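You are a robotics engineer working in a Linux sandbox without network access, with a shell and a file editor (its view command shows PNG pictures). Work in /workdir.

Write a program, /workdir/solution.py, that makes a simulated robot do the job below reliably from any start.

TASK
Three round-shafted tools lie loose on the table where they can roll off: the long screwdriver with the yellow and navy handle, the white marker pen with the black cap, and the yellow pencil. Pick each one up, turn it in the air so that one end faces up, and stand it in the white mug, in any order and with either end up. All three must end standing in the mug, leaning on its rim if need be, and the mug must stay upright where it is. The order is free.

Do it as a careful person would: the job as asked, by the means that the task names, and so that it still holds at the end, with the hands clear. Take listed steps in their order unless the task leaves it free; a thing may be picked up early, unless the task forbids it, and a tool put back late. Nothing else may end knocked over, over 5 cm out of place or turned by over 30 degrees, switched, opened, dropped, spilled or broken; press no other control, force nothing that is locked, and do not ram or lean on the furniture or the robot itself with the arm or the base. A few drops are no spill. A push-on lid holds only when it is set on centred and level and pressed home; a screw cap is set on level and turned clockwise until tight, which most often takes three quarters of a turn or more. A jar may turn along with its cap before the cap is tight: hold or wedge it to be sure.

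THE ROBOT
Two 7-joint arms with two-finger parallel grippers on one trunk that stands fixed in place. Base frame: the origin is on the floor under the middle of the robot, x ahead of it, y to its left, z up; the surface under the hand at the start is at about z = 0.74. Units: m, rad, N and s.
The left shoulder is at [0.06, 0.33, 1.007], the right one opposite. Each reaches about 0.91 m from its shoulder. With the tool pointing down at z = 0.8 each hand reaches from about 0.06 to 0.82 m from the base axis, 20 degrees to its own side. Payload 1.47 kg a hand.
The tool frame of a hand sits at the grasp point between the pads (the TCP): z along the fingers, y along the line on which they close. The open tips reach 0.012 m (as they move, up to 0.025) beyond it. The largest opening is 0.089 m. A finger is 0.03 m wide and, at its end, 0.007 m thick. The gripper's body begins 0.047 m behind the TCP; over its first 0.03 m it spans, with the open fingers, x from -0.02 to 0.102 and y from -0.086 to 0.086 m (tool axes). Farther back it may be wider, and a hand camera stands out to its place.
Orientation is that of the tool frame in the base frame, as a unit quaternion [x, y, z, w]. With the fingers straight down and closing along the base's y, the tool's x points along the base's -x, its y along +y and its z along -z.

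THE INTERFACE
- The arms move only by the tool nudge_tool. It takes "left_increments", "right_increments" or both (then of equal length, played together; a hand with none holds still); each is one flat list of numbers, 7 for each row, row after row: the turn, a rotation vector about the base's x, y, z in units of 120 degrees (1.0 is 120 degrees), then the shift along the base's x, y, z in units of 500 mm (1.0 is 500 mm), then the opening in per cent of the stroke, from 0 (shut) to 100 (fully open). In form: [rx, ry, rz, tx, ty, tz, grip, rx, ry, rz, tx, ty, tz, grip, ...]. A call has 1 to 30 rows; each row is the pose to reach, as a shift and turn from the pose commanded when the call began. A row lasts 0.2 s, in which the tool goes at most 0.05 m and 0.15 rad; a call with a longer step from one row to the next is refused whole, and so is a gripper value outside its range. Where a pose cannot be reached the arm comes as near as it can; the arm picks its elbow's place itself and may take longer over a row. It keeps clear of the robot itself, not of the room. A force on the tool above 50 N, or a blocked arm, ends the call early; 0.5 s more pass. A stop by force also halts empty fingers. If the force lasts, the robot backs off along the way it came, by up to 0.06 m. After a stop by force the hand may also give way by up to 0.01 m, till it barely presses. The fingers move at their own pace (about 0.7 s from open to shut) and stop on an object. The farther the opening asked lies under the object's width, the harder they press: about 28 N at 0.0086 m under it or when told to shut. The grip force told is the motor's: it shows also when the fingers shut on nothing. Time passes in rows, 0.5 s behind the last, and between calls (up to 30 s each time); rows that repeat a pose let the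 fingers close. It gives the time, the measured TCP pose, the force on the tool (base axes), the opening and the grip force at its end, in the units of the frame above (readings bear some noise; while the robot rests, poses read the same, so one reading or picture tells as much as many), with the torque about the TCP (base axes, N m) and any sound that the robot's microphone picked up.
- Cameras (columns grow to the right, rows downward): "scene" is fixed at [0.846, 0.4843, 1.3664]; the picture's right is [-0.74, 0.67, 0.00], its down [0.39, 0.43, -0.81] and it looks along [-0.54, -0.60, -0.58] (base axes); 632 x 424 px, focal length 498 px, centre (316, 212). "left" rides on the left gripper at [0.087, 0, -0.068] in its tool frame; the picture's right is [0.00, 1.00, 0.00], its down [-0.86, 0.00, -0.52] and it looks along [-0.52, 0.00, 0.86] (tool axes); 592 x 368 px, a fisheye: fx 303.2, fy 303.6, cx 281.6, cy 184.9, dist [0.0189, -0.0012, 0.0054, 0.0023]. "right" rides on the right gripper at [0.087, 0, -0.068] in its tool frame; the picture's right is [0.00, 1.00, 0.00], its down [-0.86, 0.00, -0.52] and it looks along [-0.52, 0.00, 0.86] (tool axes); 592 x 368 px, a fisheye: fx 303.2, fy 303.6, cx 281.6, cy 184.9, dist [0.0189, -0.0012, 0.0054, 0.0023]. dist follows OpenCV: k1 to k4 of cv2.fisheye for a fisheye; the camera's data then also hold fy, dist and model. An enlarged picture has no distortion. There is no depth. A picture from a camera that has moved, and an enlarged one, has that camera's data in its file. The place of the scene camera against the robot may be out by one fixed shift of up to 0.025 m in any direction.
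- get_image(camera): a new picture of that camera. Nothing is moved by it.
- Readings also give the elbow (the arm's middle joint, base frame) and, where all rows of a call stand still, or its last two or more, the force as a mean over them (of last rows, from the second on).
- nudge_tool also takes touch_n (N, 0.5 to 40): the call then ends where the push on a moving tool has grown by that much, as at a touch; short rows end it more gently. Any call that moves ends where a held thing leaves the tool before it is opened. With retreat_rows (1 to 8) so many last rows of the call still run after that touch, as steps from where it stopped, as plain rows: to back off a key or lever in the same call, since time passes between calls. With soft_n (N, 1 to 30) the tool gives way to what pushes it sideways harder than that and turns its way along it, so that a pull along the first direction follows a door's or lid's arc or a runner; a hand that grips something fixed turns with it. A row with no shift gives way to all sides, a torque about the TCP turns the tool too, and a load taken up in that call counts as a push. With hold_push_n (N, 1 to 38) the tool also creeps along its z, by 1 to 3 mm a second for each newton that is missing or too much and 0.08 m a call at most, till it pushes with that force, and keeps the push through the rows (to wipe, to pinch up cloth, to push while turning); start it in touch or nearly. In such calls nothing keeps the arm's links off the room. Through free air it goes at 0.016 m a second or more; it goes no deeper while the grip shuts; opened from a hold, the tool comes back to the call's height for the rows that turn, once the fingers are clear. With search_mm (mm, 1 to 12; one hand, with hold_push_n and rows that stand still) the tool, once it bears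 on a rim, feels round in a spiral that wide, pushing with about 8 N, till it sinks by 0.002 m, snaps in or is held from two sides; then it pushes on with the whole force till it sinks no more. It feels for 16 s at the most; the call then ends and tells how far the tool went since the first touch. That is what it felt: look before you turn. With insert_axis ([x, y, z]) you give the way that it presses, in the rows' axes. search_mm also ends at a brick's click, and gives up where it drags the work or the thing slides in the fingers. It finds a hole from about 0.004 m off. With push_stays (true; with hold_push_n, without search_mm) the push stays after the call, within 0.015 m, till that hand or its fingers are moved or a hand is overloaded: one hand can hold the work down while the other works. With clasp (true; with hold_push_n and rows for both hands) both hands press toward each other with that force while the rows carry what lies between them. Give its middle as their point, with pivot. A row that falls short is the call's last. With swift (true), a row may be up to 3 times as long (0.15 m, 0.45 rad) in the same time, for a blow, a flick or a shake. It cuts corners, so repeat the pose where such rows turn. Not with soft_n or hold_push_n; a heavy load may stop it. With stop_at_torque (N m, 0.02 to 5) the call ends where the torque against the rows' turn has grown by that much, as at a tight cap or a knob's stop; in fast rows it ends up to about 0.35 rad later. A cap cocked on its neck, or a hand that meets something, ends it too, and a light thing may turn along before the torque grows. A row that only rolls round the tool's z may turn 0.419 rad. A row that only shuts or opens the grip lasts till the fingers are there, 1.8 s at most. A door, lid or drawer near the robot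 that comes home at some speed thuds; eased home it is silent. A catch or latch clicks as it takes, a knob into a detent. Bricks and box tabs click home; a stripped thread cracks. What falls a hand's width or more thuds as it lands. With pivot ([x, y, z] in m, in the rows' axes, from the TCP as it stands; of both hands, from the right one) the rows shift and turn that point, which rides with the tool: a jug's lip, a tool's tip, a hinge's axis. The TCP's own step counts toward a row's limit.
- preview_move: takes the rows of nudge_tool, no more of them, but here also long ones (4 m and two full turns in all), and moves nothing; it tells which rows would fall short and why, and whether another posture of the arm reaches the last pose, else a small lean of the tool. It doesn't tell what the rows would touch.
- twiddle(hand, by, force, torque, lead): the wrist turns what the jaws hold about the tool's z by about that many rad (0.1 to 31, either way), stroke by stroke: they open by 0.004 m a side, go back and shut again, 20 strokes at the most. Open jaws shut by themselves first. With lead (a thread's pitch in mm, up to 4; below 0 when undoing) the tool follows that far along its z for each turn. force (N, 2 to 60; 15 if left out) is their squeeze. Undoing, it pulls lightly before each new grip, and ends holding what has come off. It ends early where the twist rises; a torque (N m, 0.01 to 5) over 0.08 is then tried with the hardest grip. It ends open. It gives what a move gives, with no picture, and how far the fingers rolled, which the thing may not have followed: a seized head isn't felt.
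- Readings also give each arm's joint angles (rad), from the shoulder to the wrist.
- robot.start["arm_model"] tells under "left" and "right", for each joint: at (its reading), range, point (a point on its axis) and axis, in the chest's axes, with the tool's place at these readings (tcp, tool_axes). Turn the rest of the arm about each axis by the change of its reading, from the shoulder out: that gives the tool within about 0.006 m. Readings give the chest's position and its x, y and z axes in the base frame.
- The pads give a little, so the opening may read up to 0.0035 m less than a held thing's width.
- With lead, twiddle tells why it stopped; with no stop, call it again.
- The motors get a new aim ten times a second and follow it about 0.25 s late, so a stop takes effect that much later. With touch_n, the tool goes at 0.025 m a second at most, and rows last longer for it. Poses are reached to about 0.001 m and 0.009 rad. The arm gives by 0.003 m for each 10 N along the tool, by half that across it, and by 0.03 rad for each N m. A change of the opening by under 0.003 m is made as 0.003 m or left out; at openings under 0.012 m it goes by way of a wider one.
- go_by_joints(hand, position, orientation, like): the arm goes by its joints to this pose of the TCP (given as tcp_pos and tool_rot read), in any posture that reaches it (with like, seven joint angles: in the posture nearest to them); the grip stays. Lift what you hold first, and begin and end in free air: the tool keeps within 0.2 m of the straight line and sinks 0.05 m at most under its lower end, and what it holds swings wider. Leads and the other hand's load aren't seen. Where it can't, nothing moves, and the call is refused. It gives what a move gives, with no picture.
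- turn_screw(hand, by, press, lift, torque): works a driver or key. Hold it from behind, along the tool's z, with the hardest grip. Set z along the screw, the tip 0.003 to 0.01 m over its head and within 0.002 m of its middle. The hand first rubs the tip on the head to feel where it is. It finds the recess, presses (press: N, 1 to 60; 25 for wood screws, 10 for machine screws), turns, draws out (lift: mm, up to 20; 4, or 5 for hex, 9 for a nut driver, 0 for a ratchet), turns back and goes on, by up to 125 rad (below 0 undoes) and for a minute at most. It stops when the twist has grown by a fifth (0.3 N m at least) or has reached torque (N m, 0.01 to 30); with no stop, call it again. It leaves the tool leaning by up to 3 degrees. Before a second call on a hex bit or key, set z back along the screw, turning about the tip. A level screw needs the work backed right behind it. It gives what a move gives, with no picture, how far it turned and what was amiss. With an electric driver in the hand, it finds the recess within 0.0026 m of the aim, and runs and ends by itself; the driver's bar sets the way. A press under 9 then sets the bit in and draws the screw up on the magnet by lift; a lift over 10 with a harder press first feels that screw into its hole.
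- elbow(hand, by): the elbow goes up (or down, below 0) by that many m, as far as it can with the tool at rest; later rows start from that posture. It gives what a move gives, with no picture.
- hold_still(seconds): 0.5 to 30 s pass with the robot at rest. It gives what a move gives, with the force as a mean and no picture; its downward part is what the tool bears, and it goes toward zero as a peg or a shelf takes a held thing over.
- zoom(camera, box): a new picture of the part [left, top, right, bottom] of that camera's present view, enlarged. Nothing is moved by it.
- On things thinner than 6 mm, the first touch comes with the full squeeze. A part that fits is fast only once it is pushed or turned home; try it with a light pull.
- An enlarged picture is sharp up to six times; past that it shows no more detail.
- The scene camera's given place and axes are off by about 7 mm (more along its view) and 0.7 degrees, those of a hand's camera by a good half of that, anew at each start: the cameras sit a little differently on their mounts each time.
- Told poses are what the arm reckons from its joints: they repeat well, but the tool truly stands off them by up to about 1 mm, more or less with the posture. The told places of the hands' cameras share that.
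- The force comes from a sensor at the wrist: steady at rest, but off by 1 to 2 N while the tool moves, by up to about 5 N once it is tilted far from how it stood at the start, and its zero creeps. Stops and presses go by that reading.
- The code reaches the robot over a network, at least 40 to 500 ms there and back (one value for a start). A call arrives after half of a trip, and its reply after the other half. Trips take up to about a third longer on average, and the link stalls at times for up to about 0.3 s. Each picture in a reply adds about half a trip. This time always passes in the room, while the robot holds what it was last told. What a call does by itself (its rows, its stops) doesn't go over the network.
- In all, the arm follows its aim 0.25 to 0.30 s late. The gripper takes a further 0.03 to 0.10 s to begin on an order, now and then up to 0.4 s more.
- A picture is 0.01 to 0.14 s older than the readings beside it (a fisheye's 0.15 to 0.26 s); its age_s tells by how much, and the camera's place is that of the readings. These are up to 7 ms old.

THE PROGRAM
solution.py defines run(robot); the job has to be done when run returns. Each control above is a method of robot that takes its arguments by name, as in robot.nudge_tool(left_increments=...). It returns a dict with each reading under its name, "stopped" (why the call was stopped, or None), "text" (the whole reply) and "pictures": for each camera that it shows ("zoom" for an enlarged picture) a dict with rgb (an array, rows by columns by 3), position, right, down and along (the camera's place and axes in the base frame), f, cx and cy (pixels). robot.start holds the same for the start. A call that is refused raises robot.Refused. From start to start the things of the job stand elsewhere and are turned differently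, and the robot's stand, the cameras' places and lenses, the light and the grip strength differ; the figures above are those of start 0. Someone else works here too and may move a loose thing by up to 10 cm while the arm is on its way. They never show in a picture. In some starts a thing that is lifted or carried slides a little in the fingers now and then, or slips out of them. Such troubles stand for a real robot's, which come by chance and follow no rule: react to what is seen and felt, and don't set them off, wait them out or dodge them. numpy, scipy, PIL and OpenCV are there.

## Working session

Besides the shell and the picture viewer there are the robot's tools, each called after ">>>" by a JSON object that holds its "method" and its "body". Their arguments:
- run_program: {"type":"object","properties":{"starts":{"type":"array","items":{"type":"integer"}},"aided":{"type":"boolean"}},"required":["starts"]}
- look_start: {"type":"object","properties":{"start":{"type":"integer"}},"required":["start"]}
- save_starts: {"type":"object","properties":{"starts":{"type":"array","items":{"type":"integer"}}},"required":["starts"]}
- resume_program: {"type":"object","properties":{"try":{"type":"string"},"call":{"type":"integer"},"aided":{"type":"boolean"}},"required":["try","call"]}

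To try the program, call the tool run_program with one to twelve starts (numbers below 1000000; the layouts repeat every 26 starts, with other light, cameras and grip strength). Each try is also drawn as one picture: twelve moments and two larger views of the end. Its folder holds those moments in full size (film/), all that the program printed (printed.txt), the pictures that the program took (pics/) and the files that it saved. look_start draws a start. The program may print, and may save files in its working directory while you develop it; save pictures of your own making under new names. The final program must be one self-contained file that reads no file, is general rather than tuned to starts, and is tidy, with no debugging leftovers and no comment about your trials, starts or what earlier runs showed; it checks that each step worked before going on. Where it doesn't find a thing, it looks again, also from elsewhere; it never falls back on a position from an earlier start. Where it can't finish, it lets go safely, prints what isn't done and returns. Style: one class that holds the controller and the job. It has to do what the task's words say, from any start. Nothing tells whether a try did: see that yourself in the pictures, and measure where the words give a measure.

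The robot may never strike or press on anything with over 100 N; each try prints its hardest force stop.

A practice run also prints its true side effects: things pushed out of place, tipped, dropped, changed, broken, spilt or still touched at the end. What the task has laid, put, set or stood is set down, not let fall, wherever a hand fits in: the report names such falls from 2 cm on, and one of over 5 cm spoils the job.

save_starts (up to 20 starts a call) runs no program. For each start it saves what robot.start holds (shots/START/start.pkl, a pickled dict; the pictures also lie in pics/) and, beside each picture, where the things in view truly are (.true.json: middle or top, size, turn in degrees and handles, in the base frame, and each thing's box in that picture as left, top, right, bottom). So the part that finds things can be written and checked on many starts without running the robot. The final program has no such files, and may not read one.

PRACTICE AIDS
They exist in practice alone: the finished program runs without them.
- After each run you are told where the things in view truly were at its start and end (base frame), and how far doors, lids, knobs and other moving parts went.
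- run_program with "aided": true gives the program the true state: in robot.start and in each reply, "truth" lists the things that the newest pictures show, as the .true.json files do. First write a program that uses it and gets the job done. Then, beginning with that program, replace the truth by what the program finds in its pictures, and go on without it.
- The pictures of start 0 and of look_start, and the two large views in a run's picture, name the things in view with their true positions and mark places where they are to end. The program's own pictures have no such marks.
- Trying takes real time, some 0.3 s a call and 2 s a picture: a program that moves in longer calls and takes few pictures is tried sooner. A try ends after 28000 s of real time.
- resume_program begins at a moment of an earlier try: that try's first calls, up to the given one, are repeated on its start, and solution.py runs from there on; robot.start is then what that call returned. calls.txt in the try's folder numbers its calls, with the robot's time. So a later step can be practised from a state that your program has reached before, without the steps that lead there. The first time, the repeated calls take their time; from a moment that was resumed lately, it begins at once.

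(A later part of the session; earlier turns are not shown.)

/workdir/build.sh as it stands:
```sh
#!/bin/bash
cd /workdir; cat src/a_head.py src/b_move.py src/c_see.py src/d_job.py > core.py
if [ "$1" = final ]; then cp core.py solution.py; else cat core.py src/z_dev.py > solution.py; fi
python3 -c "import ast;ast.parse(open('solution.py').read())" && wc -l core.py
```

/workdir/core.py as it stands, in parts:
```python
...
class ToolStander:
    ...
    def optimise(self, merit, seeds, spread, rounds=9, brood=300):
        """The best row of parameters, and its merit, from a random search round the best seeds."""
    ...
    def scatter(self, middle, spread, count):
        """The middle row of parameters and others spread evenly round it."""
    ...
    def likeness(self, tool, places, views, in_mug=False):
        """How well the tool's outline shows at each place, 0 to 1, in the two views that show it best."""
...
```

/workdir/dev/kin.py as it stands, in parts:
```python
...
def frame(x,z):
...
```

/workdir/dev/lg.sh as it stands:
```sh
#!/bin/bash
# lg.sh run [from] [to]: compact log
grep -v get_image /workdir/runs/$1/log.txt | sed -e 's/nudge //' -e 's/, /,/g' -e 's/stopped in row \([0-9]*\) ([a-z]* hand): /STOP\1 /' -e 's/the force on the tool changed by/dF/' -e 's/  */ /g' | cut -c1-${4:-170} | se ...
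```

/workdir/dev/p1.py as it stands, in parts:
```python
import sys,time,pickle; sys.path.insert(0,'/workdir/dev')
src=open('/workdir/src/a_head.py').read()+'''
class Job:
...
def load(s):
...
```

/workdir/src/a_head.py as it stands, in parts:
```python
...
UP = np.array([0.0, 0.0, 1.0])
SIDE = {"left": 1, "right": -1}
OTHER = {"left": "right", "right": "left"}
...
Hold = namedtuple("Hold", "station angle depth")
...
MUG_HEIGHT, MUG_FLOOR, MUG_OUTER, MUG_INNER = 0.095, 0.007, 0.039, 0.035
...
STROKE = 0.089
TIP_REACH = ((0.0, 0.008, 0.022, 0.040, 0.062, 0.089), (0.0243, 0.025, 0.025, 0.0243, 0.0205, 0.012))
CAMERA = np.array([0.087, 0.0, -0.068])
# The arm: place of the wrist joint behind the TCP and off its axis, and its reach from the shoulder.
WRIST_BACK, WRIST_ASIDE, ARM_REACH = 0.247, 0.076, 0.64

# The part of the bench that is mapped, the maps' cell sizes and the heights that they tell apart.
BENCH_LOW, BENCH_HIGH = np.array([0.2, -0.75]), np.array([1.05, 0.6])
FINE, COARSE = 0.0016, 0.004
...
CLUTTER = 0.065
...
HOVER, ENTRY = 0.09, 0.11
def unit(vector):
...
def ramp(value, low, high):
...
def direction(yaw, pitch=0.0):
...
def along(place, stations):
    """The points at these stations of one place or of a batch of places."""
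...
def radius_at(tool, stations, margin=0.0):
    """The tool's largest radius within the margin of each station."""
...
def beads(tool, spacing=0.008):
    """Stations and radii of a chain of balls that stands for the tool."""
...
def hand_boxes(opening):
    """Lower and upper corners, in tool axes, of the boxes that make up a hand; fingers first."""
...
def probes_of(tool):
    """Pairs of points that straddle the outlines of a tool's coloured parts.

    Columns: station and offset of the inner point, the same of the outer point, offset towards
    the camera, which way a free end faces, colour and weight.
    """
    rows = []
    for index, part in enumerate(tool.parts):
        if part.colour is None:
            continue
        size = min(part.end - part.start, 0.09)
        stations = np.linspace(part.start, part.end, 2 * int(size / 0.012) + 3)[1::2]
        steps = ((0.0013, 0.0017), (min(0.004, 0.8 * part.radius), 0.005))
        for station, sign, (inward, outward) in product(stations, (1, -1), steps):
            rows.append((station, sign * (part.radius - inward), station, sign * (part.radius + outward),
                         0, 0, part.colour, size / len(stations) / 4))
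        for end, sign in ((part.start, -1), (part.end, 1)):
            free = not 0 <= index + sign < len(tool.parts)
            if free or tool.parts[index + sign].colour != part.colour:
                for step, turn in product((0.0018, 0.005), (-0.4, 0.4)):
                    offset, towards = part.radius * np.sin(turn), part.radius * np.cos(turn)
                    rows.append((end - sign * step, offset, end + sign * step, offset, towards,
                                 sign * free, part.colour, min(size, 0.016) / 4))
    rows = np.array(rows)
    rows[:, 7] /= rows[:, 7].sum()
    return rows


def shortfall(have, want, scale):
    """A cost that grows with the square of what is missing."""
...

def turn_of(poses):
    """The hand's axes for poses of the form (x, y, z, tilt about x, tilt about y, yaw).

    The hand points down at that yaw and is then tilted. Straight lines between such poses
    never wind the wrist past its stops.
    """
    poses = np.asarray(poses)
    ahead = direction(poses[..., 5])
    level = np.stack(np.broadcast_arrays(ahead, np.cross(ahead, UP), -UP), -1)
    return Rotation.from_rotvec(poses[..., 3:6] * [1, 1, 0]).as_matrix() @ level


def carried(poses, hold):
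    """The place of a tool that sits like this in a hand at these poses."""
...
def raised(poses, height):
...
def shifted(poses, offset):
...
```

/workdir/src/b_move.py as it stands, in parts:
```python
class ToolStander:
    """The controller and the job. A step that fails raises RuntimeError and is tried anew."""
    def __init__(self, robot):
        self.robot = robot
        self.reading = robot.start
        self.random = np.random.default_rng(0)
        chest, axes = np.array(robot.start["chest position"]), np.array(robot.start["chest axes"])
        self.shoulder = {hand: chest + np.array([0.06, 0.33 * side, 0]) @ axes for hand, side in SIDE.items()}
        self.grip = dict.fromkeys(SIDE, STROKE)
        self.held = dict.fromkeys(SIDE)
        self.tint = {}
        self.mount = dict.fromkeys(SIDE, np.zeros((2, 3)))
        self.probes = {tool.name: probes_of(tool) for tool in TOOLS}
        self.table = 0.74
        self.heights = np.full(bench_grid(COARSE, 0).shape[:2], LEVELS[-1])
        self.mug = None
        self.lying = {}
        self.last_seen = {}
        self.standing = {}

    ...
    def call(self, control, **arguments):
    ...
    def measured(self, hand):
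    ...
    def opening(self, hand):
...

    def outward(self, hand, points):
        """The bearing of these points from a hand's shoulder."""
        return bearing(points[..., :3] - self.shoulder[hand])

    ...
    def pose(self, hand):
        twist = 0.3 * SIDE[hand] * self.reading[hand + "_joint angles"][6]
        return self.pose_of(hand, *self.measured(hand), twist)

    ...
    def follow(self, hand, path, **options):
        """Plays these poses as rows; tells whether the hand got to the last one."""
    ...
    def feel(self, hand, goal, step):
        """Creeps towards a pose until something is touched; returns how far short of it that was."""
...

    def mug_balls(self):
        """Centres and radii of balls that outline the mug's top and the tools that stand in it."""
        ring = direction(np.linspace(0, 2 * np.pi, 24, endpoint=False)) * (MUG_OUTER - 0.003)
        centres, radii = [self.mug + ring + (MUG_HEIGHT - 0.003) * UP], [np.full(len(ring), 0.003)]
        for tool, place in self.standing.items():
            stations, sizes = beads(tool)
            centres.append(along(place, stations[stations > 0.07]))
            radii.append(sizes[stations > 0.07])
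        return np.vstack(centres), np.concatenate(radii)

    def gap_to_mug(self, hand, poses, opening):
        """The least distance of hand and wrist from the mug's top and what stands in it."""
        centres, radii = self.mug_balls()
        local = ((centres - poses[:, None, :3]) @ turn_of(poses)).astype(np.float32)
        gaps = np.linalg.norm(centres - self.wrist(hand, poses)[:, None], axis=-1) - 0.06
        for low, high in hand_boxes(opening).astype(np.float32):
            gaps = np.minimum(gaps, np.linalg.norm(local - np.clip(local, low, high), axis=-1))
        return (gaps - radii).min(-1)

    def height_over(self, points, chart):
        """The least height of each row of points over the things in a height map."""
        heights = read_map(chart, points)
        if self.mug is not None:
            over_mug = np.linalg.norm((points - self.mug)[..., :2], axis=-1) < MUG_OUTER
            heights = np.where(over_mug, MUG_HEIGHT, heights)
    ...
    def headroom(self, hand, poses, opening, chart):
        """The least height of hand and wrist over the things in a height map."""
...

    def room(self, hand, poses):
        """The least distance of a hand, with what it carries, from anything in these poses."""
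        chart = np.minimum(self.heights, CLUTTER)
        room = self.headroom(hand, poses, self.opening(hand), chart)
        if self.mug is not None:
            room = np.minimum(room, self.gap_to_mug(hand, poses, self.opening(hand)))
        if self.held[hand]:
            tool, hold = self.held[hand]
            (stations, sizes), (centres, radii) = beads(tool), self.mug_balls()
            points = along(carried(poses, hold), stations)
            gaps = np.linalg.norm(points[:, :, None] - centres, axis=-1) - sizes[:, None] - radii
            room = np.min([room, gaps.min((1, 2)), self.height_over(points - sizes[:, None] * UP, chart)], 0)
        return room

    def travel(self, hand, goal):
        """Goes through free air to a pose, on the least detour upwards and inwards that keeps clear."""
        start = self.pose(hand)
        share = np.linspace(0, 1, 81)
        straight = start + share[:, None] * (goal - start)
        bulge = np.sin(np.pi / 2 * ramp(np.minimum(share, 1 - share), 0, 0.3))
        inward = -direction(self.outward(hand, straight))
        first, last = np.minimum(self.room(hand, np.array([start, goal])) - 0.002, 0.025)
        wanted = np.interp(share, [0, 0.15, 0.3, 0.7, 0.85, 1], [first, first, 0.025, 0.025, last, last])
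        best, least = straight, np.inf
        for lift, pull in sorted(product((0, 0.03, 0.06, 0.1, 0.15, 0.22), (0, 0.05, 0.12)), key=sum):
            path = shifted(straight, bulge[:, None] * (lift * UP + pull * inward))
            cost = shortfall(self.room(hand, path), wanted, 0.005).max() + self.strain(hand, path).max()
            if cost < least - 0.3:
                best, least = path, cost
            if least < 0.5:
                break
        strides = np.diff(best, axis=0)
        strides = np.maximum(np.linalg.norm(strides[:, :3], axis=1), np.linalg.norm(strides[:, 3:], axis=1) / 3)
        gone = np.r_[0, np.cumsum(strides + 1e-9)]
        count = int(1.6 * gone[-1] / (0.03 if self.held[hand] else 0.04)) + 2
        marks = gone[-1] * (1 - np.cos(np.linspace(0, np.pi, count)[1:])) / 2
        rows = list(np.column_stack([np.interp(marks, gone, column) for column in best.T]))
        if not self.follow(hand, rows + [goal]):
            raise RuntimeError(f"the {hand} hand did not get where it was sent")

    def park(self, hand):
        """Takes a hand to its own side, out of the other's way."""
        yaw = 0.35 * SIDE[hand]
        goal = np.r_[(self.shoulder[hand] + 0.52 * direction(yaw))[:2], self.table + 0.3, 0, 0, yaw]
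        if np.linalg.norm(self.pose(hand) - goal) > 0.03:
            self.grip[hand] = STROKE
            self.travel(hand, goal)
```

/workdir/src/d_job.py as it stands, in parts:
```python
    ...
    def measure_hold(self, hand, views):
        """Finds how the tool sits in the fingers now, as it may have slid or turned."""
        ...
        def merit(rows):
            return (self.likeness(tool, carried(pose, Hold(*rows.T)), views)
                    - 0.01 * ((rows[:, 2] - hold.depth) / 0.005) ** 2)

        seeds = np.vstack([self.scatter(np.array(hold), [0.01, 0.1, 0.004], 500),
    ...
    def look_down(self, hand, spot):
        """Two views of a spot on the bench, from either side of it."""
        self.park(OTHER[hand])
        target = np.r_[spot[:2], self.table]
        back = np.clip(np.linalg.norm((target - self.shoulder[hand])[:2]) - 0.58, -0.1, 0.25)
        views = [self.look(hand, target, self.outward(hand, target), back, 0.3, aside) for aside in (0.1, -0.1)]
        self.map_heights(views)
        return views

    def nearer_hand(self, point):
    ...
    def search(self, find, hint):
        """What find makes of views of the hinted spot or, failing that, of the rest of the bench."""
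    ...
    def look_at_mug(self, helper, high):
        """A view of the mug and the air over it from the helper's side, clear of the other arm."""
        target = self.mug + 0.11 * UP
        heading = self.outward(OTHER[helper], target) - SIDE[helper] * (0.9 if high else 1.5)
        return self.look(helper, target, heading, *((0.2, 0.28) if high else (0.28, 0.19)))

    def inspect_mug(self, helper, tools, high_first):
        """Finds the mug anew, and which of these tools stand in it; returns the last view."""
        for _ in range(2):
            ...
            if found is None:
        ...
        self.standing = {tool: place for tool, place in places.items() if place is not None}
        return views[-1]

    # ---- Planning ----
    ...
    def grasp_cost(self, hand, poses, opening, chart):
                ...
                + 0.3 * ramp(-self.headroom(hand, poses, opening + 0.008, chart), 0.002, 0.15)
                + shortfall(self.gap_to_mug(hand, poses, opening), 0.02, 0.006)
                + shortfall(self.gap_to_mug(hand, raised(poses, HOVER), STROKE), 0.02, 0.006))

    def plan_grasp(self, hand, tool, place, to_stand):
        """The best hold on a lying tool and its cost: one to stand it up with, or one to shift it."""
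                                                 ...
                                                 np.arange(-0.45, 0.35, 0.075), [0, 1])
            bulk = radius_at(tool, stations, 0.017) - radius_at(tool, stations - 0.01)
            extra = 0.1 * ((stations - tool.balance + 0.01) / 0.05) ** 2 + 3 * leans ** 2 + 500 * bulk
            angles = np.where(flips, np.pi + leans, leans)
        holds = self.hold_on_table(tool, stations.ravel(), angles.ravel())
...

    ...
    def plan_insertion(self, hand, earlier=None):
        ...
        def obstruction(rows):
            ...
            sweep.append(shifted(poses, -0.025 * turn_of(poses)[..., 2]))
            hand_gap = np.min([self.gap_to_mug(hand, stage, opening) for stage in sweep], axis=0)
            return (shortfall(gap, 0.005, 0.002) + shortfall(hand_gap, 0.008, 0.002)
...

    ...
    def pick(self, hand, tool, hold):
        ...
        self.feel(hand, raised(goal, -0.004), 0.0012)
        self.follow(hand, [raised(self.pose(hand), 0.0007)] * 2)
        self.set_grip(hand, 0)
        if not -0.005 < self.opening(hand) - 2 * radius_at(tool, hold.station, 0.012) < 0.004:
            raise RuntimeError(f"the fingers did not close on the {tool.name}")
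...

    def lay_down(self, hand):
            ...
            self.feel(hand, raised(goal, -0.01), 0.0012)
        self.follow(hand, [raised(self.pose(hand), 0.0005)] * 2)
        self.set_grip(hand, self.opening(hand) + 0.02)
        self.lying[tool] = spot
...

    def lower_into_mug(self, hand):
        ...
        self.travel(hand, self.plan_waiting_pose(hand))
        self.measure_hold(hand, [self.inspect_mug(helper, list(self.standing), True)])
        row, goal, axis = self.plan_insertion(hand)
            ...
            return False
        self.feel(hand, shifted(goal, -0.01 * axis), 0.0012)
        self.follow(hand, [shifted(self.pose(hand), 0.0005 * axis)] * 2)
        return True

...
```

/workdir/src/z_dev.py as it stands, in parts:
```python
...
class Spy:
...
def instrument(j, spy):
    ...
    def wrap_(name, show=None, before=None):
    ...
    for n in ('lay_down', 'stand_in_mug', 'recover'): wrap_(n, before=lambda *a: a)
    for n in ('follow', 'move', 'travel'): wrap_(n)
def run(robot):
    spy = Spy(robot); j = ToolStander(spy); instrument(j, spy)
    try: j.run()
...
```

View /workdir/dev/o.png

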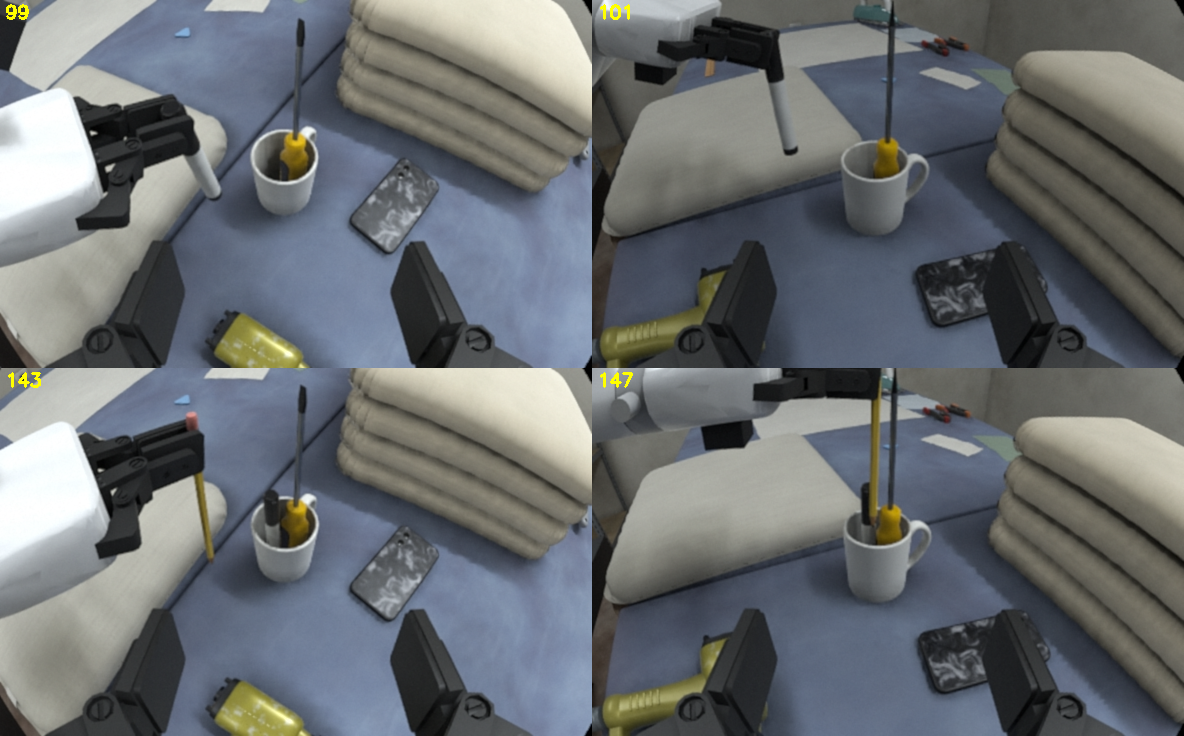

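```bash
cd /workdir; cat > dev/ed.py <<'E'
import re
def sub(path,old,new):
    s=open('/workdir/src/'+path).read()
    assert s.count(old)==1,(path,s.count(old),old[:70])
    open('/workdir/src/'+path,'w').write(s.replace(old,new))
def method(path,name,new):
    """replace a whole method/function by name"""
    s=open('/workdir/src/'+path).read()
    m=re.search(r'^( *)def '+name+r'\(.*?\n(?=\n\1(?:def |# ----)|\n\n|\Z)',s,re.S|re.M)
    if m.group(1)=='':
        m=re.search(r'^def '+name+r'\(.*?\n(?=\n\n|\Z)',s,re.S|re.M)
    open('/workdir/src/'+path,'w').write(s[:m.start()]+new.strip('\n')+'\n'+s[m.end():])
E
python3 - <<'E'
import sys; sys.path.insert(0,'/workdir/dev')
from ed import *
sub('b_move.py','''        chest, axes = np.array(robot.start["chest position"]), np.array(robot.start["chest axes"])
        self.shoulder = {hand: chest + np.array([0.06, 0.33 * side, 0]) @ axes for hand, side in SIDE.items()}
''','''        self.arms = {hand: arm_of(robot.start, hand) for hand in SIDE}
        self.shoulder = {hand: arm.points[1] for hand, arm in self.arms.items()}
''')
open('/workdir/src/a_head.py','a').write('''

def arm_of(start, hand):
    """An arm's model in the base frame."""
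    model = {key: np.array(value) for key, value in start["arm_model"][hand].items()
             if key in ("at", "range", "point", "axis", "tcp", "tool_axes")}
    chest, axes = np.array(start["chest position"]), np.array(start["chest axes"])
    return SimpleNamespace(at=model["at"], low=model["range"][:, 0], high=model["range"][:, 1],
                           points=chest + model["point"] @ axes, axes=unit(model["axis"] @ axes),
                           tcp=chest + model["tcp"] @ axes, turn=(model["tool_axes"] @ axes).T)


def forward_kinematics(arm, joints):
    """The TCP, the hand's axes, and the joints' points and axes, for rows of joint angles."""
    steps = Rotation.from_rotvec(((joints - arm.at)[..., None] * arm.axes).reshape(-1, 3)).as_matrix()
    turn, shift = np.tile(np.eye(3), (len(joints), 1, 1)), np.zeros((len(joints), 3))
    points, axes = [], []
    for point, axis, step in zip(arm.points, arm.axes, steps.reshape(-1, 7, 3, 3).swapaxes(0, 1)):
        points.append(turn @ point + shift)
        axes.append(turn @ axis)
        turn = turn @ step
        shift = points[-1] - turn @ point
    return turn @ arm.tcp + shift, turn @ arm.turn, np.stack(points, 1), np.stack(axes, 1)


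def rehearse(arm, joints, paths):
    """Follows paths of poses with the least motion of the joints, as the arm itself does.

    Returns, for each path and pose, the joint angles, the joints' points and the miss.
    """
    joints, track = np.tile(joints, (len(paths), 1)), []
    for poses in paths.swapaxes(0, 1):
        wanted = turn_of(poses)
        for _ in range(3):
            tcp, turn, points, axes = forward_kinematics(arm, joints)
            twist = Rotation.from_matrix(wanted @ turn.swapaxes(1, 2)).as_rotvec()
            error = np.hstack([poses[:, :3] - tcp, 0.3 * twist])
            effects = np.dstack([np.cross(axes, tcp[:, None] - points), 0.3 * axes])
            shares = np.linalg.solve(effects.swapaxes(1, 2) @ effects + 1e-4 * np.eye(6), error[..., None])
            joints = np.clip(joints + np.clip((effects @ shares)[..., 0], -0.3, 0.3), arm.low, arm.high)
        track.append((joints, points, np.linalg.norm(error, axis=-1)))
    return (np.stack(column, 1) for column in zip(*track))
''')
sub('a_head.py','''    return Rotation.from_rotvec(poses[..., 3:6] * [1, 1, 0]).as_matrix() @ level''','''    return Rotation.from_rotvec(poses[..., 3:] * [1, 1, 0]).as_matrix() @ level''')
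sub('a_head.py',"        size = min(part.end - part.start, 0.09)\n        stations = np.linspace(part.start, part.end, 2 * int(size / 0.012) + 3)[1::2]","        size = np.clip(part.end - part.start, 0.02, 0.09)\n        stations = np.linspace(part.start, part.end, 2 * int(size / 0.012) + 3)[1::2]")
sub('a_head.py',"min(size, 0.016) / 4","0.004")
sub('b_move.py','''    def outward(self''','''    def joints(self, hand):
        return np.array(self.reading[hand + "_joint angles"])

    def outward(self''')
sub('b_move.py','''self.reading[hand + "_joint angles"][6]''','''self.joints(hand)[6]''')
method('b_move.py','set_grip','''
    def set_grip(self, hand, opening, rise=0.0):
        self.grip[hand] = opening
        if opening > 0:
            self.held[hand] = None
        self.follow(hand, [raised(self.pose(hand), rise)] * 3)
''')
method('b_move.py','mug_balls','''
    def mug_balls(self):
        """Rows of (centre, radius) for balls that outline the mug's top and the tools that stand in it."""
        if self.mug is None:
            return np.empty((0, 4))
        ring = direction(np.linspace(0, 2 * np.pi, 24, endpoint=False)) * (MUG_OUTER - 0.003)
        balls = [np.column_stack([self.mug + ring + (MUG_HEIGHT - 0.003) * UP, np.full(len(ring), 0.003)])]
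        for tool, place in self.standing.items():
            stations, sizes = beads(tool)
            balls.append(np.column_stack([along(place, stations), sizes])[stations > 0.07])
        return np.vstack(balls)

    def arm_balls(self, hand):
        """The same for a hand as it stands now, with its forearm and what it holds."""
        tcp, turn = self.measured(hand)
        elbow, wrist = forward_kinematics(self.arms[hand], self.joints(hand)[None])[2][0, [3, 5]]
        balls = [np.column_stack([tcp + HAND_BALLS[:, :3] @ turn.T, HAND_BALLS[:, 3]]),
                 np.column_stack([np.linspace(elbow, wrist, 5), np.full(5, LINK_RADIUS)])]
        if self.held[hand]:
            tool, hold = self.held[hand]
            stations, sizes = beads(tool, 0.03)
            balls.append(np.column_stack([along(carried(self.pose(hand), hold), stations), sizes]))
        return np.vstack(balls)
''')
method('b_move.py','gap_to_mug','''
    def hand_gap(self, hand, poses, opening, balls):
        """The least distance of hand and wrist from these balls."""
        local = ((balls[:, :3] - poses[:, None, :3]) @ turn_of(poses)).astype(np.float32)
        x, y, z = local[..., 0].copy(), abs(local[..., 1]), local[..., 2].copy()
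        squares = np.inf
        for low, high in hand_boxes(opening).astype(np.float32):
            if high[1] > 0:
                squares = np.minimum(squares, sum((v - v.clip(a, b)) ** 2 for v, a, b in zip((x, y, z), low, high)))
        return np.minimum((np.sqrt(squares) - balls[:, 3]).min(-1),
                          gap_between(self.wrist(hand, poses)[:, None], LINK_RADIUS, balls))
''')
method('b_move.py','room','''
    def room(self, hand, poses):
        """The least distance of a hand, with what it carries, from anything in these poses."""
        chart = np.minimum(self.heights, CLUTTER)
        balls = np.vstack([self.mug_balls(), self.arm_balls(OTHER[hand])])
        rooms = [self.headroom(hand, poses, self.opening(hand), chart),
                 self.hand_gap(hand, poses, self.opening(hand), balls)]
        if self.held[hand]:
            tool, hold = self.held[hand]
            stations, sizes = beads(tool)
            points = along(carried(poses, hold), stations)
            rooms += [gap_between(points, sizes, balls), self.height_over(points - sizes[:, None] * UP, chart)]
        return np.min(rooms, axis=0)

    def plan_path(self, hand, goal):
        """The poses of a way to the goal, bowed as little as keeps it clear and the arm's posture easy."""
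        arm, start = self.arms[hand], self.pose(hand)
        share = np.linspace(0, 1, 41)
        straight = start + share[:, None] * (goal - start)
        bow = np.sin(np.pi / 2 * ramp(np.minimum(share, 1 - share), 0, 0.35))[:, None]
        first, last = np.minimum(self.room(hand, np.array([start, goal])) - 0.002, 0.025)
        middle = min(0.025, max(first, last) + 0.1 * np.linalg.norm(goal[:3] - start[:3]))
        wanted = np.interp(share, [0, 0.1, 0.3, 0.7, 0.9, 1], [first, first, middle, middle, last, last])
        balls = np.vstack([self.mug_balls(), self.arm_balls(OTHER[hand])])
        scale = np.array([0.12, 0.12, 0.15, 0.5, 0.5, 0.6])

        def merit(bulges):
            paths = straight + bow * bulges[:, None]
            joints, points, miss = rehearse(arm, self.joints(hand), paths)
            room = self.room(hand, paths.reshape(-1, 6)).reshape(len(paths), -1)
            forearm = np.linspace(points[:, ::2, 3], points[:, ::2, 5], 4, axis=1).reshape(len(paths), -1, 3)
            play = np.minimum(joints - arm.low, arm.high - joints).min(-1)
            return -(shortfall(room, wanted, 0.005).max(-1) + shortfall(0.003, miss[:, 1:].max(-1), 0.002)
                     + shortfall(gap_between(forearm, LINK_RADIUS, balls), 0.02, 0.01)
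                     + shortfall(play[:, 10:].min(-1), 0.3, 0.15)
                     + shortfall(0.8, abs(joints[:, :, 4]).max(-1), 1.2) + shortfall(0.6, abs(joints[:, -1, 2]), 1.2)
                     + 0.4 * ((bulges / scale) ** 2).sum(-1))

        bulge = np.zeros(6)
        if merit(bulge[None])[0] < -0.5:
            seeds = np.vstack([self.scatter(bulge, scale, 50) + [0, 0, 0.08, 0, 0, 0],
                               raised(bulge, np.linspace(0, 0.24, 9))])
            bulge, _ = self.optimise(merit, seeds, scale / 4, rounds=4, brood=30)
        return straight + bow * bulge
''')
method('b_move.py','travel','''
    def travel(self, hand, goal):
        """Goes through free air to a pose, starting and ending gently."""
        path = self.plan_path(hand, goal)
        strides = np.diff(path, axis=0)
        strides = np.maximum(np.linalg.norm(strides[:, :3], axis=1), np.linalg.norm(strides[:, 3:], axis=1) / 3)
        gone = np.r_[0, np.cumsum(strides + 1e-9)]
        count = int(1.6 * gone[-1] / (0.03 if self.held[hand] else 0.04)) + 2
        marks = gone[-1] * (1 - np.cos(np.linspace(0, np.pi, count)[1:])) / 2
        rows = list(np.column_stack([np.interp(marks, gone, column) for column in path.T]))
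        if not self.follow(hand, rows + [goal]):
            raise RuntimeError(f"the {hand} hand did not get where it was sent")
''')
method('b_move.py','park','''
    def park(self, hand):
        """Takes a hand to its own side, out of the other's way, and eases a twisted arm there."""
        yaw = 0.35 * SIDE[hand]
        goal = np.r_[(self.shoulder[hand] + 0.52 * direction(yaw))[:2], self.table + 0.3, 0, 0, yaw]
        if np.linalg.norm(self.pose(hand) - goal) > 0.03:
            self.grip[hand] = STROKE
            self.travel(hand, goal)
        if abs(self.joints(hand)[[2, 4]]).max() > 1.3:
            self.call("go_by_joints", hand=hand, position=goal[:3].tolist(), like=EASY_JOINTS,
                      orientation=Rotation.from_matrix(turn_of(goal)).as_quat().tolist())
''')
sub('a_head.py','''CAMERA = np.array([0.087, 0.0, -0.068])
''','''# Its camera's place, and balls that wrap it, as rows of (centre, radius), in tool axes.
CAMERA = np.array([0.087, 0.0, -0.068])
HAND_BALLS = np.array([[0, 0, -0.01, 0.05], [0, 0.03, -0.06, 0.055], [0, -0.03, -0.06, 0.055],
                       [0, 0, -0.13, 0.065], [0, 0, -0.21, 0.055], [*CAMERA, 0.025]])
''')
sub('a_head.py','''WRIST_BACK, WRIST_ASIDE, ARM_REACH = 0.247, 0.076, 0.64
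''','''WRIST_BACK, WRIST_ASIDE, ARM_REACH = 0.247, 0.076, 0.64
LINK_RADIUS = 0.06
EASY_JOINTS = [-0.35, 0.15, 0.0, 1.66, 0.0, 1.35, 0.0]
''')
sub('a_head.py','''def turn_of(poses):''','''def gap_between(points, sizes, balls):
    """The least distance of each row of points, as balls of these sizes, from rows of (centre, radius)."""
    squares = (points ** 2).sum(-1)[..., None] - 2 * points @ balls[:, :3].T + (balls[:, :3] ** 2).sum(-1)
    return ((np.sqrt(abs(squares)) - balls[:, 3]).min(-1) - sizes).min(-1)


def turn_of(poses):''')
sub('d_job.py','''                + shortfall(self.gap_to_mug(hand, poses, opening), 0.02, 0.006)
                + shortfall(self.gap_to_mug(hand, raised(poses, HOVER), STROKE), 0.02, 0.006))''','''                + shortfall(self.hand_gap(hand, poses, opening, self.mug_balls()), 0.02, 0.006)
                + shortfall(self.hand_gap(hand, raised(poses, HOVER), STROKE, self.mug_balls()), 0.02, 0.006))''')
sub('d_job.py','self.gap_to_mug(hand, stage, opening) for stage','self.hand_gap(hand, stage, opening, self.mug_balls()) for stage')
sub('d_job.py','''            bulk = radius_at(tool, stations, 0.017) - radius_at(tool, stations - 0.01)
            extra = 0.1 * ((stations - tool.balance + 0.01) / 0.05) ** 2 + 3 * leans ** 2 + 500 * bulk
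''','''            uneven = abs(radius_at(tool, stations - 0.016) - radius_at(tool, stations + 0.016))
            extra = ((stations - tool.balance) / 0.06) ** 2 + 3 * leans ** 2 + 150 * uneven
''')
sub('d_job.py','''            return (self.likeness(tool, carried(pose, Hold(*rows.T)), views)
                    - 0.01 * ((rows[:, 2] - hold.depth) / 0.005) ** 2)
''','''            change = ((rows - hold) / [0.005, 0.06, 0.004]) ** 2
            return (self.likeness(tool, carried(pose, Hold(*rows.T)), views)
                    - 0.02 * np.tanh(change[:, :2]).sum(-1) - 0.01 * change[:, 2])
''')
sub('d_job.py','''        target = self.mug + 0.11 * UP
''','''        target = self.mug + 0.14 * UP
''')
sub('d_job.py','((0.2, 0.28) if high else (0.28, 0.19))','((0.21, 0.26) if high else (0.27, 0.21))')
sub('d_job.py','''returns the last view."""''','''returns the views."""''')
sub('d_job.py','        return views[-1]\n','        return views\n')
sub('d_job.py','self.measure_hold(hand, [self.inspect_mug(helper, list(self.standing), True)])','self.measure_hold(hand, self.inspect_mug(helper, list(self.standing), True))')
sub('d_job.py','''        self.follow(hand, [raised(self.pose(hand), 0.0007)] * 2)
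        self.set_grip(hand, 0)
''','''        self.set_grip(hand, 0, 0.025 - np.interp(self.opening(hand), *TIP_REACH))
''')
sub('d_job.py','''        self.follow(hand, [raised(self.pose(hand), 0.0005)] * 2)
''','')
sub('d_job.py','''        self.feel(hand, shifted(goal, -0.01 * axis), 0.0012)
        self.follow(hand, [shifted(self.pose(hand), 0.0005 * axis)] * 2)
''','''        self.feel(hand, shifted(goal, -0.018 * axis), 0.0012)
''')
sub('z_dev.py',"    for n in ('follow',","    wrap_('plan_path', lambda r, *a: (lambda b: abs(b).max() > 1e-6 and f\"bulge={np.round(b,2)} merit={last['s']:.2f}\")(r[20] - (r[0] + r[-1]) / 2))\n    for n in ('follow',")
sub('z_dev.py',"    spy = Spy(robot);","    if 'arm_model' not in robot.start: robot.start['arm_model'] = pickle.load(open('/workdir/shots/0/start.pkl', 'rb'))['arm_model']\n    spy = Spy(robot);")
E
./build.sh; python3 - <<'E'
import pickle,time,sys
sys.path.insert(0,'/workdir')
from core import *
np.set_printoptions(precision=2,suppress=True,linewidth=170)
R=pickle.load(open('/workdir/runs/008_start0/rec.pkl','rb'))
j=ToolStander(SimpleNamespace(start=R[0][2])); j.heights*=0; j.mug=np.array([0.669,0.12,0.74])
for a,b,h in ((139,141,'left'),(97,100,'right'),(38,40,'left')):
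    j.reading=R[b][2]; g=j.pose(h); j.reading=R[a][2]; t=time.time(); p=j.plan_path(h,g); q,pts,m=rehearse(j.arms[h],j.joints(h),p[None])
    print(p[20]-(p[0]+p[-1])/2,q[0,-1],abs(q[0,:,4]).max(),m.max(),time.time()-t)
E
```

```text
1135 core.py
[-0.04 -0.02 -0.06 -0.31  0.08  0.03] [ 0.91  0.23 -0.61  2.64 -0.04 -1.06  0.15] 0.1719953002539424 3.314911492570999e-05 0.5327205657958984
[-0.02 -0.01  0.02 -0.04 -0.07 -0.16] [ 2.01 -1.34 -1.58  2.32  0.8  -0.02 -2.21] 0.9136311386907946 7.081658651502449e-06 0.48357272148132324
[0. 0. 0. 0. 0. 0.] [ 1.45  0.3  -1.21  2.68 -0.18 -0.98  0.35] 0.21741576861767836 3.163146743683096e-05 0.047759294509887695
```

>>> {"method": "run_program", "body": {"starts": [1,6,18], "aided": true}}

```text
start 1: the program ran to its end; ended at 330 s after 121 calls; force stops 0; side effects: none; picture: runs/009_start1/film.png
truly, at the start (base frame, m): marker pen middle [0.36, -0.115, 0.749], turned 0.0 degrees; mug middle [0.688, 0.126, 0.787], turned -24.0 degrees; pencil middle [0.42, -0.269, 0.744], turned -133.0 degrees; navy-striped screwdriver middle [0.473, 0.1, 0.755], turned -34.0 degrees; olive air stapler middle [0.391, 0.0, 0.762], turned -89.0 degrees; olive air stapler trigger middle [0.42, -0.02, 0.762], turned to -0.0 degrees (shut 0.0, open 14.0); olive air stapler hose coupler middle [0.265, 0.016, 0.762], turned -89.0 degrees; olive air stapler magazine slide middle [0.365, -0.06, 0.762], slid to 0.0 (shut 0.0, open 0.11); linen cover middle [0.472, 0.45, 0.779], its own corners [[0.241, 0.657, 0.751], [0.263, 0.22, 0.75], [0.697, 0.25, 0.742], [0.675, 0.672, 0.742]], 82% lying open
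truly, at the end (base frame, m): marker pen middle [0.664, 0.151, 0.814], turned -15.0 degrees; mug middle [0.688, 0.126, 0.787], turned -24.0 degrees; pencil middle [0.674, 0.109, 0.821], turned 136.0 degrees; navy-striped screwdriver middle [0.686, 0.13, 0.879], turned -8.0 degrees; linen cover middle [0.472, 0.45, 0.779], its own corners [[0.241, 0.657, 0.751], [0.263, 0.22, 0.75], [0.697, 0.25, 0.742], [0.675, 0.672, 0.742]], 82% lying open; spare seat pad middle [0.472, 0.45, 0.747], turned -87.0 degrees; yellow air stapler middle [0.383, -0.769, 0.762], turned -82.0 degrees; yellow air stapler trigger middle [0.414, -0.786, 0.762], turned to -0.0 degrees (shut 0.0, open 14.0)
truly, parts that move: olive air stapler trigger turns from 0 (shut) to 14 (open) degrees: -0 at the start, -0 to -0 on the way, -0 at the end; olive air stapler magazine slide slides from 0 (shut) to 110 (open) mm: 0 at the start, 0 to 0 on the way, 0 at the end; yellow air stapler trigger turns from 0 (shut) to 14 (open) degrees: -0 at the start, -0 to -0 on the way, -0 at the end
Trying again: the pencil slipped out of the fingers.

start 6: the program ran to its end; ended at 610 s after 270 calls; force stops 0; side effects: none; picture: runs/009_start6/film.png
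truly, at the start (base frame, m): marker pen middle [0.41, -0.165, 0.749], turned 0.0 degrees; mug middle [0.83, 0.071, 0.787], turned 18.0 degrees; pencil middle [0.778, -0.256, 0.744], turned 30.0 degrees; navy-striped screwdriver middle [0.523, 0.05, 0.755], turned -34.0 degrees; olive air stapler magazine slide middle [0.415, -0.11, 0.762], slid to 0.0 (shut 0.0, open 0.11); olive air stapler trigger middle [0.47, -0.07, 0.762], turned to -0.0 degrees (shut 0.0, open 14.0); olive air stapler middle [0.441, -0.05, 0.762], turned -89.0 degrees; olive air stapler hose coupler middle [0.315, -0.034, 0.762], turned -89.0 degrees; linen cover middle [0.522, 0.4, 0.779], its own corners [[0.291, 0.607, 0.751], [0.313, 0.17, 0.75], [0.747, 0.2, 0.742], [0.725, 0.622, 0.742]], 82% lying open; linen tie middle [0.273, 0.283, 0.696], its own corners [[0.268, 0.297, 0.619], [0.271, 0.265, 0.62], [0.3, 0.269, 0.763], [0.299, 0.302, 0.762]], 28% lying open
truly, at the end (base frame, m): marker pen middle [0.806, 0.084, 0.814], turned -15.0 degrees; mug middle [0.831, 0.071, 0.787], turned 18.0 degrees; pencil middle [0.79, 0.045, 0.833], turned 35.0 degrees; navy-striped screwdriver middle [0.828, 0.061, 0.879], turned 25.0 degrees; linen cover middle [0.522, 0.4, 0.779], its own corners [[0.291, 0.607, 0.751], [0.313, 0.17, 0.75], [0.747, 0.2, 0.742], [0.725, 0.622, 0.742]], 82% lying open; spare seat pad middle [0.522, 0.4, 0.747], turned -87.0 degrees; yellow air stapler middle [0.433, -0.819, 0.762], turned -82.0 degrees; yellow air stapler trigger middle [0.464, -0.836, 0.762], turned to -0.0 degrees (shut 0.0, open 14.0); backing strip middle [0.28, 0.365, 0.715], its own corners [[0.251, 0.551, 0.679], [0.296, 0.178, 0.67], [0.305, 0.179, 0.751], [0.285, 0.553, 0.751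]], 44% lying open
truly, parts that move: olive air stapler magazine slide slides from 0 (shut) to 110 (open) mm: 0 at the start, 0 to 0 on the way, 0 at the end; olive air stapler trigger turns from 0 (shut) to 14 (open) degrees: -0 at the start, -0 to -0 on the way, -0 at the end; yellow air stapler trigger turns from 0 (shut) to 14 (open) degrees: -0 at the start, -0 to -0 on the way, -0 at the end; yellow air stapler magazine slide slides from 0 (shut) to 110 (open) mm: 0 at the start, 0 to 0 on the way, 0 at the end
Trying again: the marker pen is nowhere to be seen.
Trying again: the marker pen is nowhere to be seen.
Trying again: the marker pen is nowhere to be seen.
Trying again: the marker pen is nowhere to be seen.
Not done: the marker pen does not stand in the mug.

start 18: the program ran to its end; ended at 366 s after 136 calls; force stops 0; side effects: none; picture: runs/009_start18/film.png
truly, at the start (base frame, m): marker pen middle [0.36, -0.165, 0.749], turned 0.0 degrees; mug middle [0.788, 0.101, 0.787], turned 68.0 degrees; pencil middle [0.685, -0.288, 0.744], turned -76.0 degrees; navy-striped screwdriver middle [0.473, 0.05, 0.755], turned -34.0 degrees; olive air stapler magazine slide middle [0.365, -0.11, 0.762], slid to 0.0 (shut 0.0, open 0.11); olive air stapler trigger middle [0.42, -0.07, 0.762], turned to -0.0 degrees (shut 0.0, open 14.0); olive air stapler middle [0.391, -0.05, 0.762], turned -89.0 degrees; olive air stapler hose coupler middle [0.265, -0.034, 0.762], turned -89.0 degrees; linen cover middle [0.472, 0.4, 0.779], its own corners [[0.241, 0.607, 0.751], [0.263, 0.17, 0.75], [0.697, 0.2, 0.742], [0.675, 0.622, 0.742]], 82% lying open
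truly, at the end (base frame, m): marker pen middle [0.772, 0.105, 0.814], turned -15.0 degrees; mug middle [0.788, 0.101, 0.787], turned 68.0 degrees; pencil middle [0.756, 0.064, 0.833], turned 35.0 degrees; navy-striped screwdriver middle [0.792, 0.079, 0.879], turned 65.0 degrees; linen cover middle [0.472, 0.4, 0.779], its own corners [[0.241, 0.607, 0.751], [0.263, 0.17, 0.75], [0.697, 0.2, 0.742], [0.675, 0.622, 0.742]], 82% lying open; spare seat pad middle [0.472, 0.4, 0.747], turned -87.0 degrees; yellow air stapler middle [0.383, -0.819, 0.762], turned -82.0 degrees; yellow air stapler trigger middle [0.414, -0.836, 0.762], turned to -0.0 degrees (shut 0.0, open 14.0)
truly, parts that move: olive air stapler magazine slide slides from 0 (shut) to 110 (open) mm: 0 at the start, 0 to 0 on the way, 0 at the end; olive air stapler trigger turns from 0 (shut) to 14 (open) degrees: -0 at the start, -0 to -0 on the way, -0 at the end; yellow air stapler trigger turns from 0 (shut) to 14 (open) degrees: -0 at the start, -0 to -0 on the way, -0 at the end
Trying again: the pencil slipped out of the fingers.
```

```bash
cd /workdir; cat > dev/ev.sh <<'E'
#!/bin/bash
# ev.sh run : events only
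/workdir/dev/lg.sh $1 1 9999 400 | grep -E -v "^ #|^plan_path|^plan_grasp.*False|^plan_insertion|^> (lay|stand|rec)|^calibrate" | sed -e 's/ c=\[[^]]*\]//' -e 's/ (.\..s)//' -e 's/array//' -e 's/ z=\[[^]]*\]//' -e 's/find_mug: \[[^]]*\]/mug/' -e 's/),\[[^]]*\],0)//' -e 's/screwdriver/SD/;s/marker pen/MK/;s/pencil/PC/' | cut -c1-130 | sed -n "${2:-1},${3:-999}p"
E
chmod +x dev/ev.sh; dev/ev.sh 009_start6 1 62; for s in 1 18; do echo; dev/lg.sh 009_start$s | grep -B3 -A12 '^!!!' | grep -E "left the|^!!!|find_lying|^> " ; done; grep -h go_by runs/009_*/log.txt | cut -c1-150
```

```text
mug s=0.86 ERR=(([2.1,0.8]
find_lying: SD s=0.69 yaw=-34.0 el=0.0 ERR=[-0.2 0.1 -1.6] tyaw=-34.0 ttilt=0
find_lying: MK s=0.66 yaw=-0.2 el=0.0 ERR=[ 2.2 0.7 -1.4] tyaw=0.0 ttilt=0
find_lying: PC s=0.72 yaw=-149.2 el=0.0 ERR=[ 1.6 0.1 -1.6] tyaw=30.0 ttilt=0
plan_grasp: left SD stand=True [0.14 0.28 0.015] cost=9.74
> pick left SD [0.068 0. 0.0112]
refit_lying: SD s=0.57 yaw=-33.7 el=0.0 ERR=[-0.5 1.3 -1.6] tyaw=-34.0 ttilt=0
plan_spot: yaw=-108.7 el=0.0 merit=-0.40
plan_grasp: left SD stand=True [0.14 0.28 0.015] cost=0.05
> pick left SD [0.14 0.28 0.015]
refit_lying: SD s=0.59 yaw=-109.0 el=0.0 ERR=[-3.6 -9.4 -1.6] tyaw=-109.0 ttilt=0
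mug s=0.75 ERR=(([3.2,1.5]
measure_hold: [0.1465 0.2862 0.0143] s=0.39 yaw=-170.8 el=89.9 ERR=[1.1 0.4 3.6] tyaw=-29.0 ttilt=90
mug s=0.53 ERR=(([1.9,1.8]
measure_hold: [0.1486 0.2954 0.0131] s=0.46 yaw=163.4 el=89.3 ERR=[0.1 0.1 2.5] tyaw=-13.0 ttilt=90
mug s=0.67 ERR=(([2.7,1.4]
find_standing: SD s=0.39 yaw=97.1 el=89.1 ERR=[ 0. -1.4 -1.5] tyaw=19.0 ttilt=90 foot=[12.7 -9. ]
plan_grasp: left MK stand=True [0.116 0.35 0.022] cost=0.06
> pick left MK [0.116 0.35 0.022]
refit_lying: MK s=0.44 yaw=-1.2 el=0.0 ERR=[ 0.4 1.7 -1.4] tyaw=0.0 ttilt=0
mug s=0.64 ERR=(([ 3.,-0.]
find_standing: SD s=0.40 yaw=-162.4 el=88.5 ERR=[ 2.9 0.6 -1.5] tyaw=19.0 ttilt=90 foot=[18.2 -2.5]
measure_hold: [0.1172 0.3509 0.0221] s=0.35 yaw=129.5 el=89.6 ERR=[1.5 0. 0.5] tyaw=65.0 ttilt=90
mug s=0.47 ERR=(([ 2.5,-0.1]
measure_hold: [0.1183 0.3628 0.0217] s=0.44 yaw=-155.6 el=89.5 ERR=[ 2. -0.3 -0.1] tyaw=-27.0 ttilt=89
mug s=0.50 ERR=(([2.1,0.1]
find_standing: SD s=0.39 yaw=-160.2 el=88.9 ERR=[ 2.6 1.5 -1.5] tyaw=26.0 ttilt=90 foot=[18. -1.8]
find_standing: MK s=0.20 yaw=54.1 el=88.0 ERR=[ 3.2 3.2 -2. ] tyaw=-18.0 ttilt=90 foot=[-7.2 20.1]
plan_grasp: left PC stand=True [0.151 0.1 0.0237] cost=2067.00
> pick right PC [0.092 3.0666 0.0233]
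refit_lying: PC s=0.89 yaw=-149.0 el=0.0 ERR=[-0.4 -1.1 -1.6] tyaw=30.0 ttilt=0
plan_spot: yaw=-100.3 el=0.0 merit=-0.47
plan_grasp: left PC stand=True [0.148 0.06 0.0231] cost=0.04
> pick left PC [0.148 0.06 0.0231]
refit_lying: PC s=0.95 yaw=-99.8 el=0.0 ERR=[-1.1 1.2 -1.6] tyaw=80.0 ttilt=18
mug s=0.44 ERR=(([2.2,1.4]
find_standing: SD s=0.43 yaw=-138.9 el=88.3 ERR=[ 1.7 2.2 -1.5] tyaw=26.0 ttilt=90 foot=[17.5 -0.7]
find_standing: MK s=0.23 yaw=-112.3 el=86.5 ERR=[ 2.8 5.6 -2.1] tyaw=-18.0 ttilt=90 foot=[-4.9 26.9]
measure_hold: [0.1481 0.0586 0.0227] s=0.79 yaw=-20.6 el=81.9 ERR=[ 0.9 0. -1.4] tyaw=159.0 ttilt=82
mug s=0.35 ERR=(([1.4,0.6]
measure_hold: [0.1485 0.0583 0.0221] s=0.76 yaw=-120.4 el=89.6 ERR=[-0.1 -0.4 -1.9] tyaw=76.0 ttilt=90
mug s=0.47 ERR=(([2.1,1.3]
find_standing: SD s=0.39 yaw=-148.3 el=88.4 ERR=[ 2.1 2.4 -1.5] tyaw=25.0 ttilt=90 foot=[18.2 -1.2]
find_standing: MK s=0.17 None
find_standing: PC s=0.55 yaw=-152.2 el=85.8 ERR=[ 1.3 0.7 -1.7] tyaw=35.0 ttilt=91 foot=[-18.1 -17.9]
find_lying: MK s=0.01 None
find_lying: MK s=-0.00 None
find_lying: MK s=0.09 None
find_lying: MK s=0.15 None
find_lying: MK s=0.04 None
find_lying: MK s=0.09 None
find_lying: MK s=0.09 None
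find_lying: MK s=0.09 None
find_lying: MK s=0.12 None
find_lying: MK s=0.02 None
find_lying: MK s=0.00 None
find_lying: MK s=0.08 None
find_lying: MK s=0.15 None
find_lying: MK s=0.07 None
find_lying: MK s=0.20 None
find_lying: MK s=0.09 None
find_lying: MK s=0.09 None

 #86 l n=10 t=231.2 p=[0.4632,-0.2245,0.847] F=[0.2,0.2,0.6] w=0.0 q=[0.83,0.89,0.16,1.08,-0.07,1.16,1.78] STOP9 the held thing left the tool; the commanded pose is now t
!!! follow the pencil slipped out of the fingers score 0.9595919867399438
> recover ()
find_lying: pencil s=0.88 c=[ 0.4259 -0.2664 0.7444] yaw=47.3 el=0.0 ERR=[0.9 0.6 0.4] tyaw=-133.0 ttilt=18 z=[0.739,0.749] (0.2s)
> pick left pencil [0.148 0.06 0.0231]

 #101 l n=10 t=266.2 p=[0.5936,-0.0878,0.8239] F=[0.1,-0.7,0.0] w=0.0 q=[0.56,0.88,0.13,1.17,-0.04,1.09,1.73] STOP7 the held thing left the tool; the commanded pose is no
!!! follow the pencil slipped out of the fingers score 0.7944449509745571
> recover ()
find_lying: pencil s=0.81 c=[ 0.5669 -0.1388 0.7446] yaw=60.9 el=0.0 ERR=[0.9 1.2 0.6] tyaw=-119.0 ttilt=0 z=[0.74,0.748] (0.2s)
> pick left pencil [0.148 0.06 0.0231]
```

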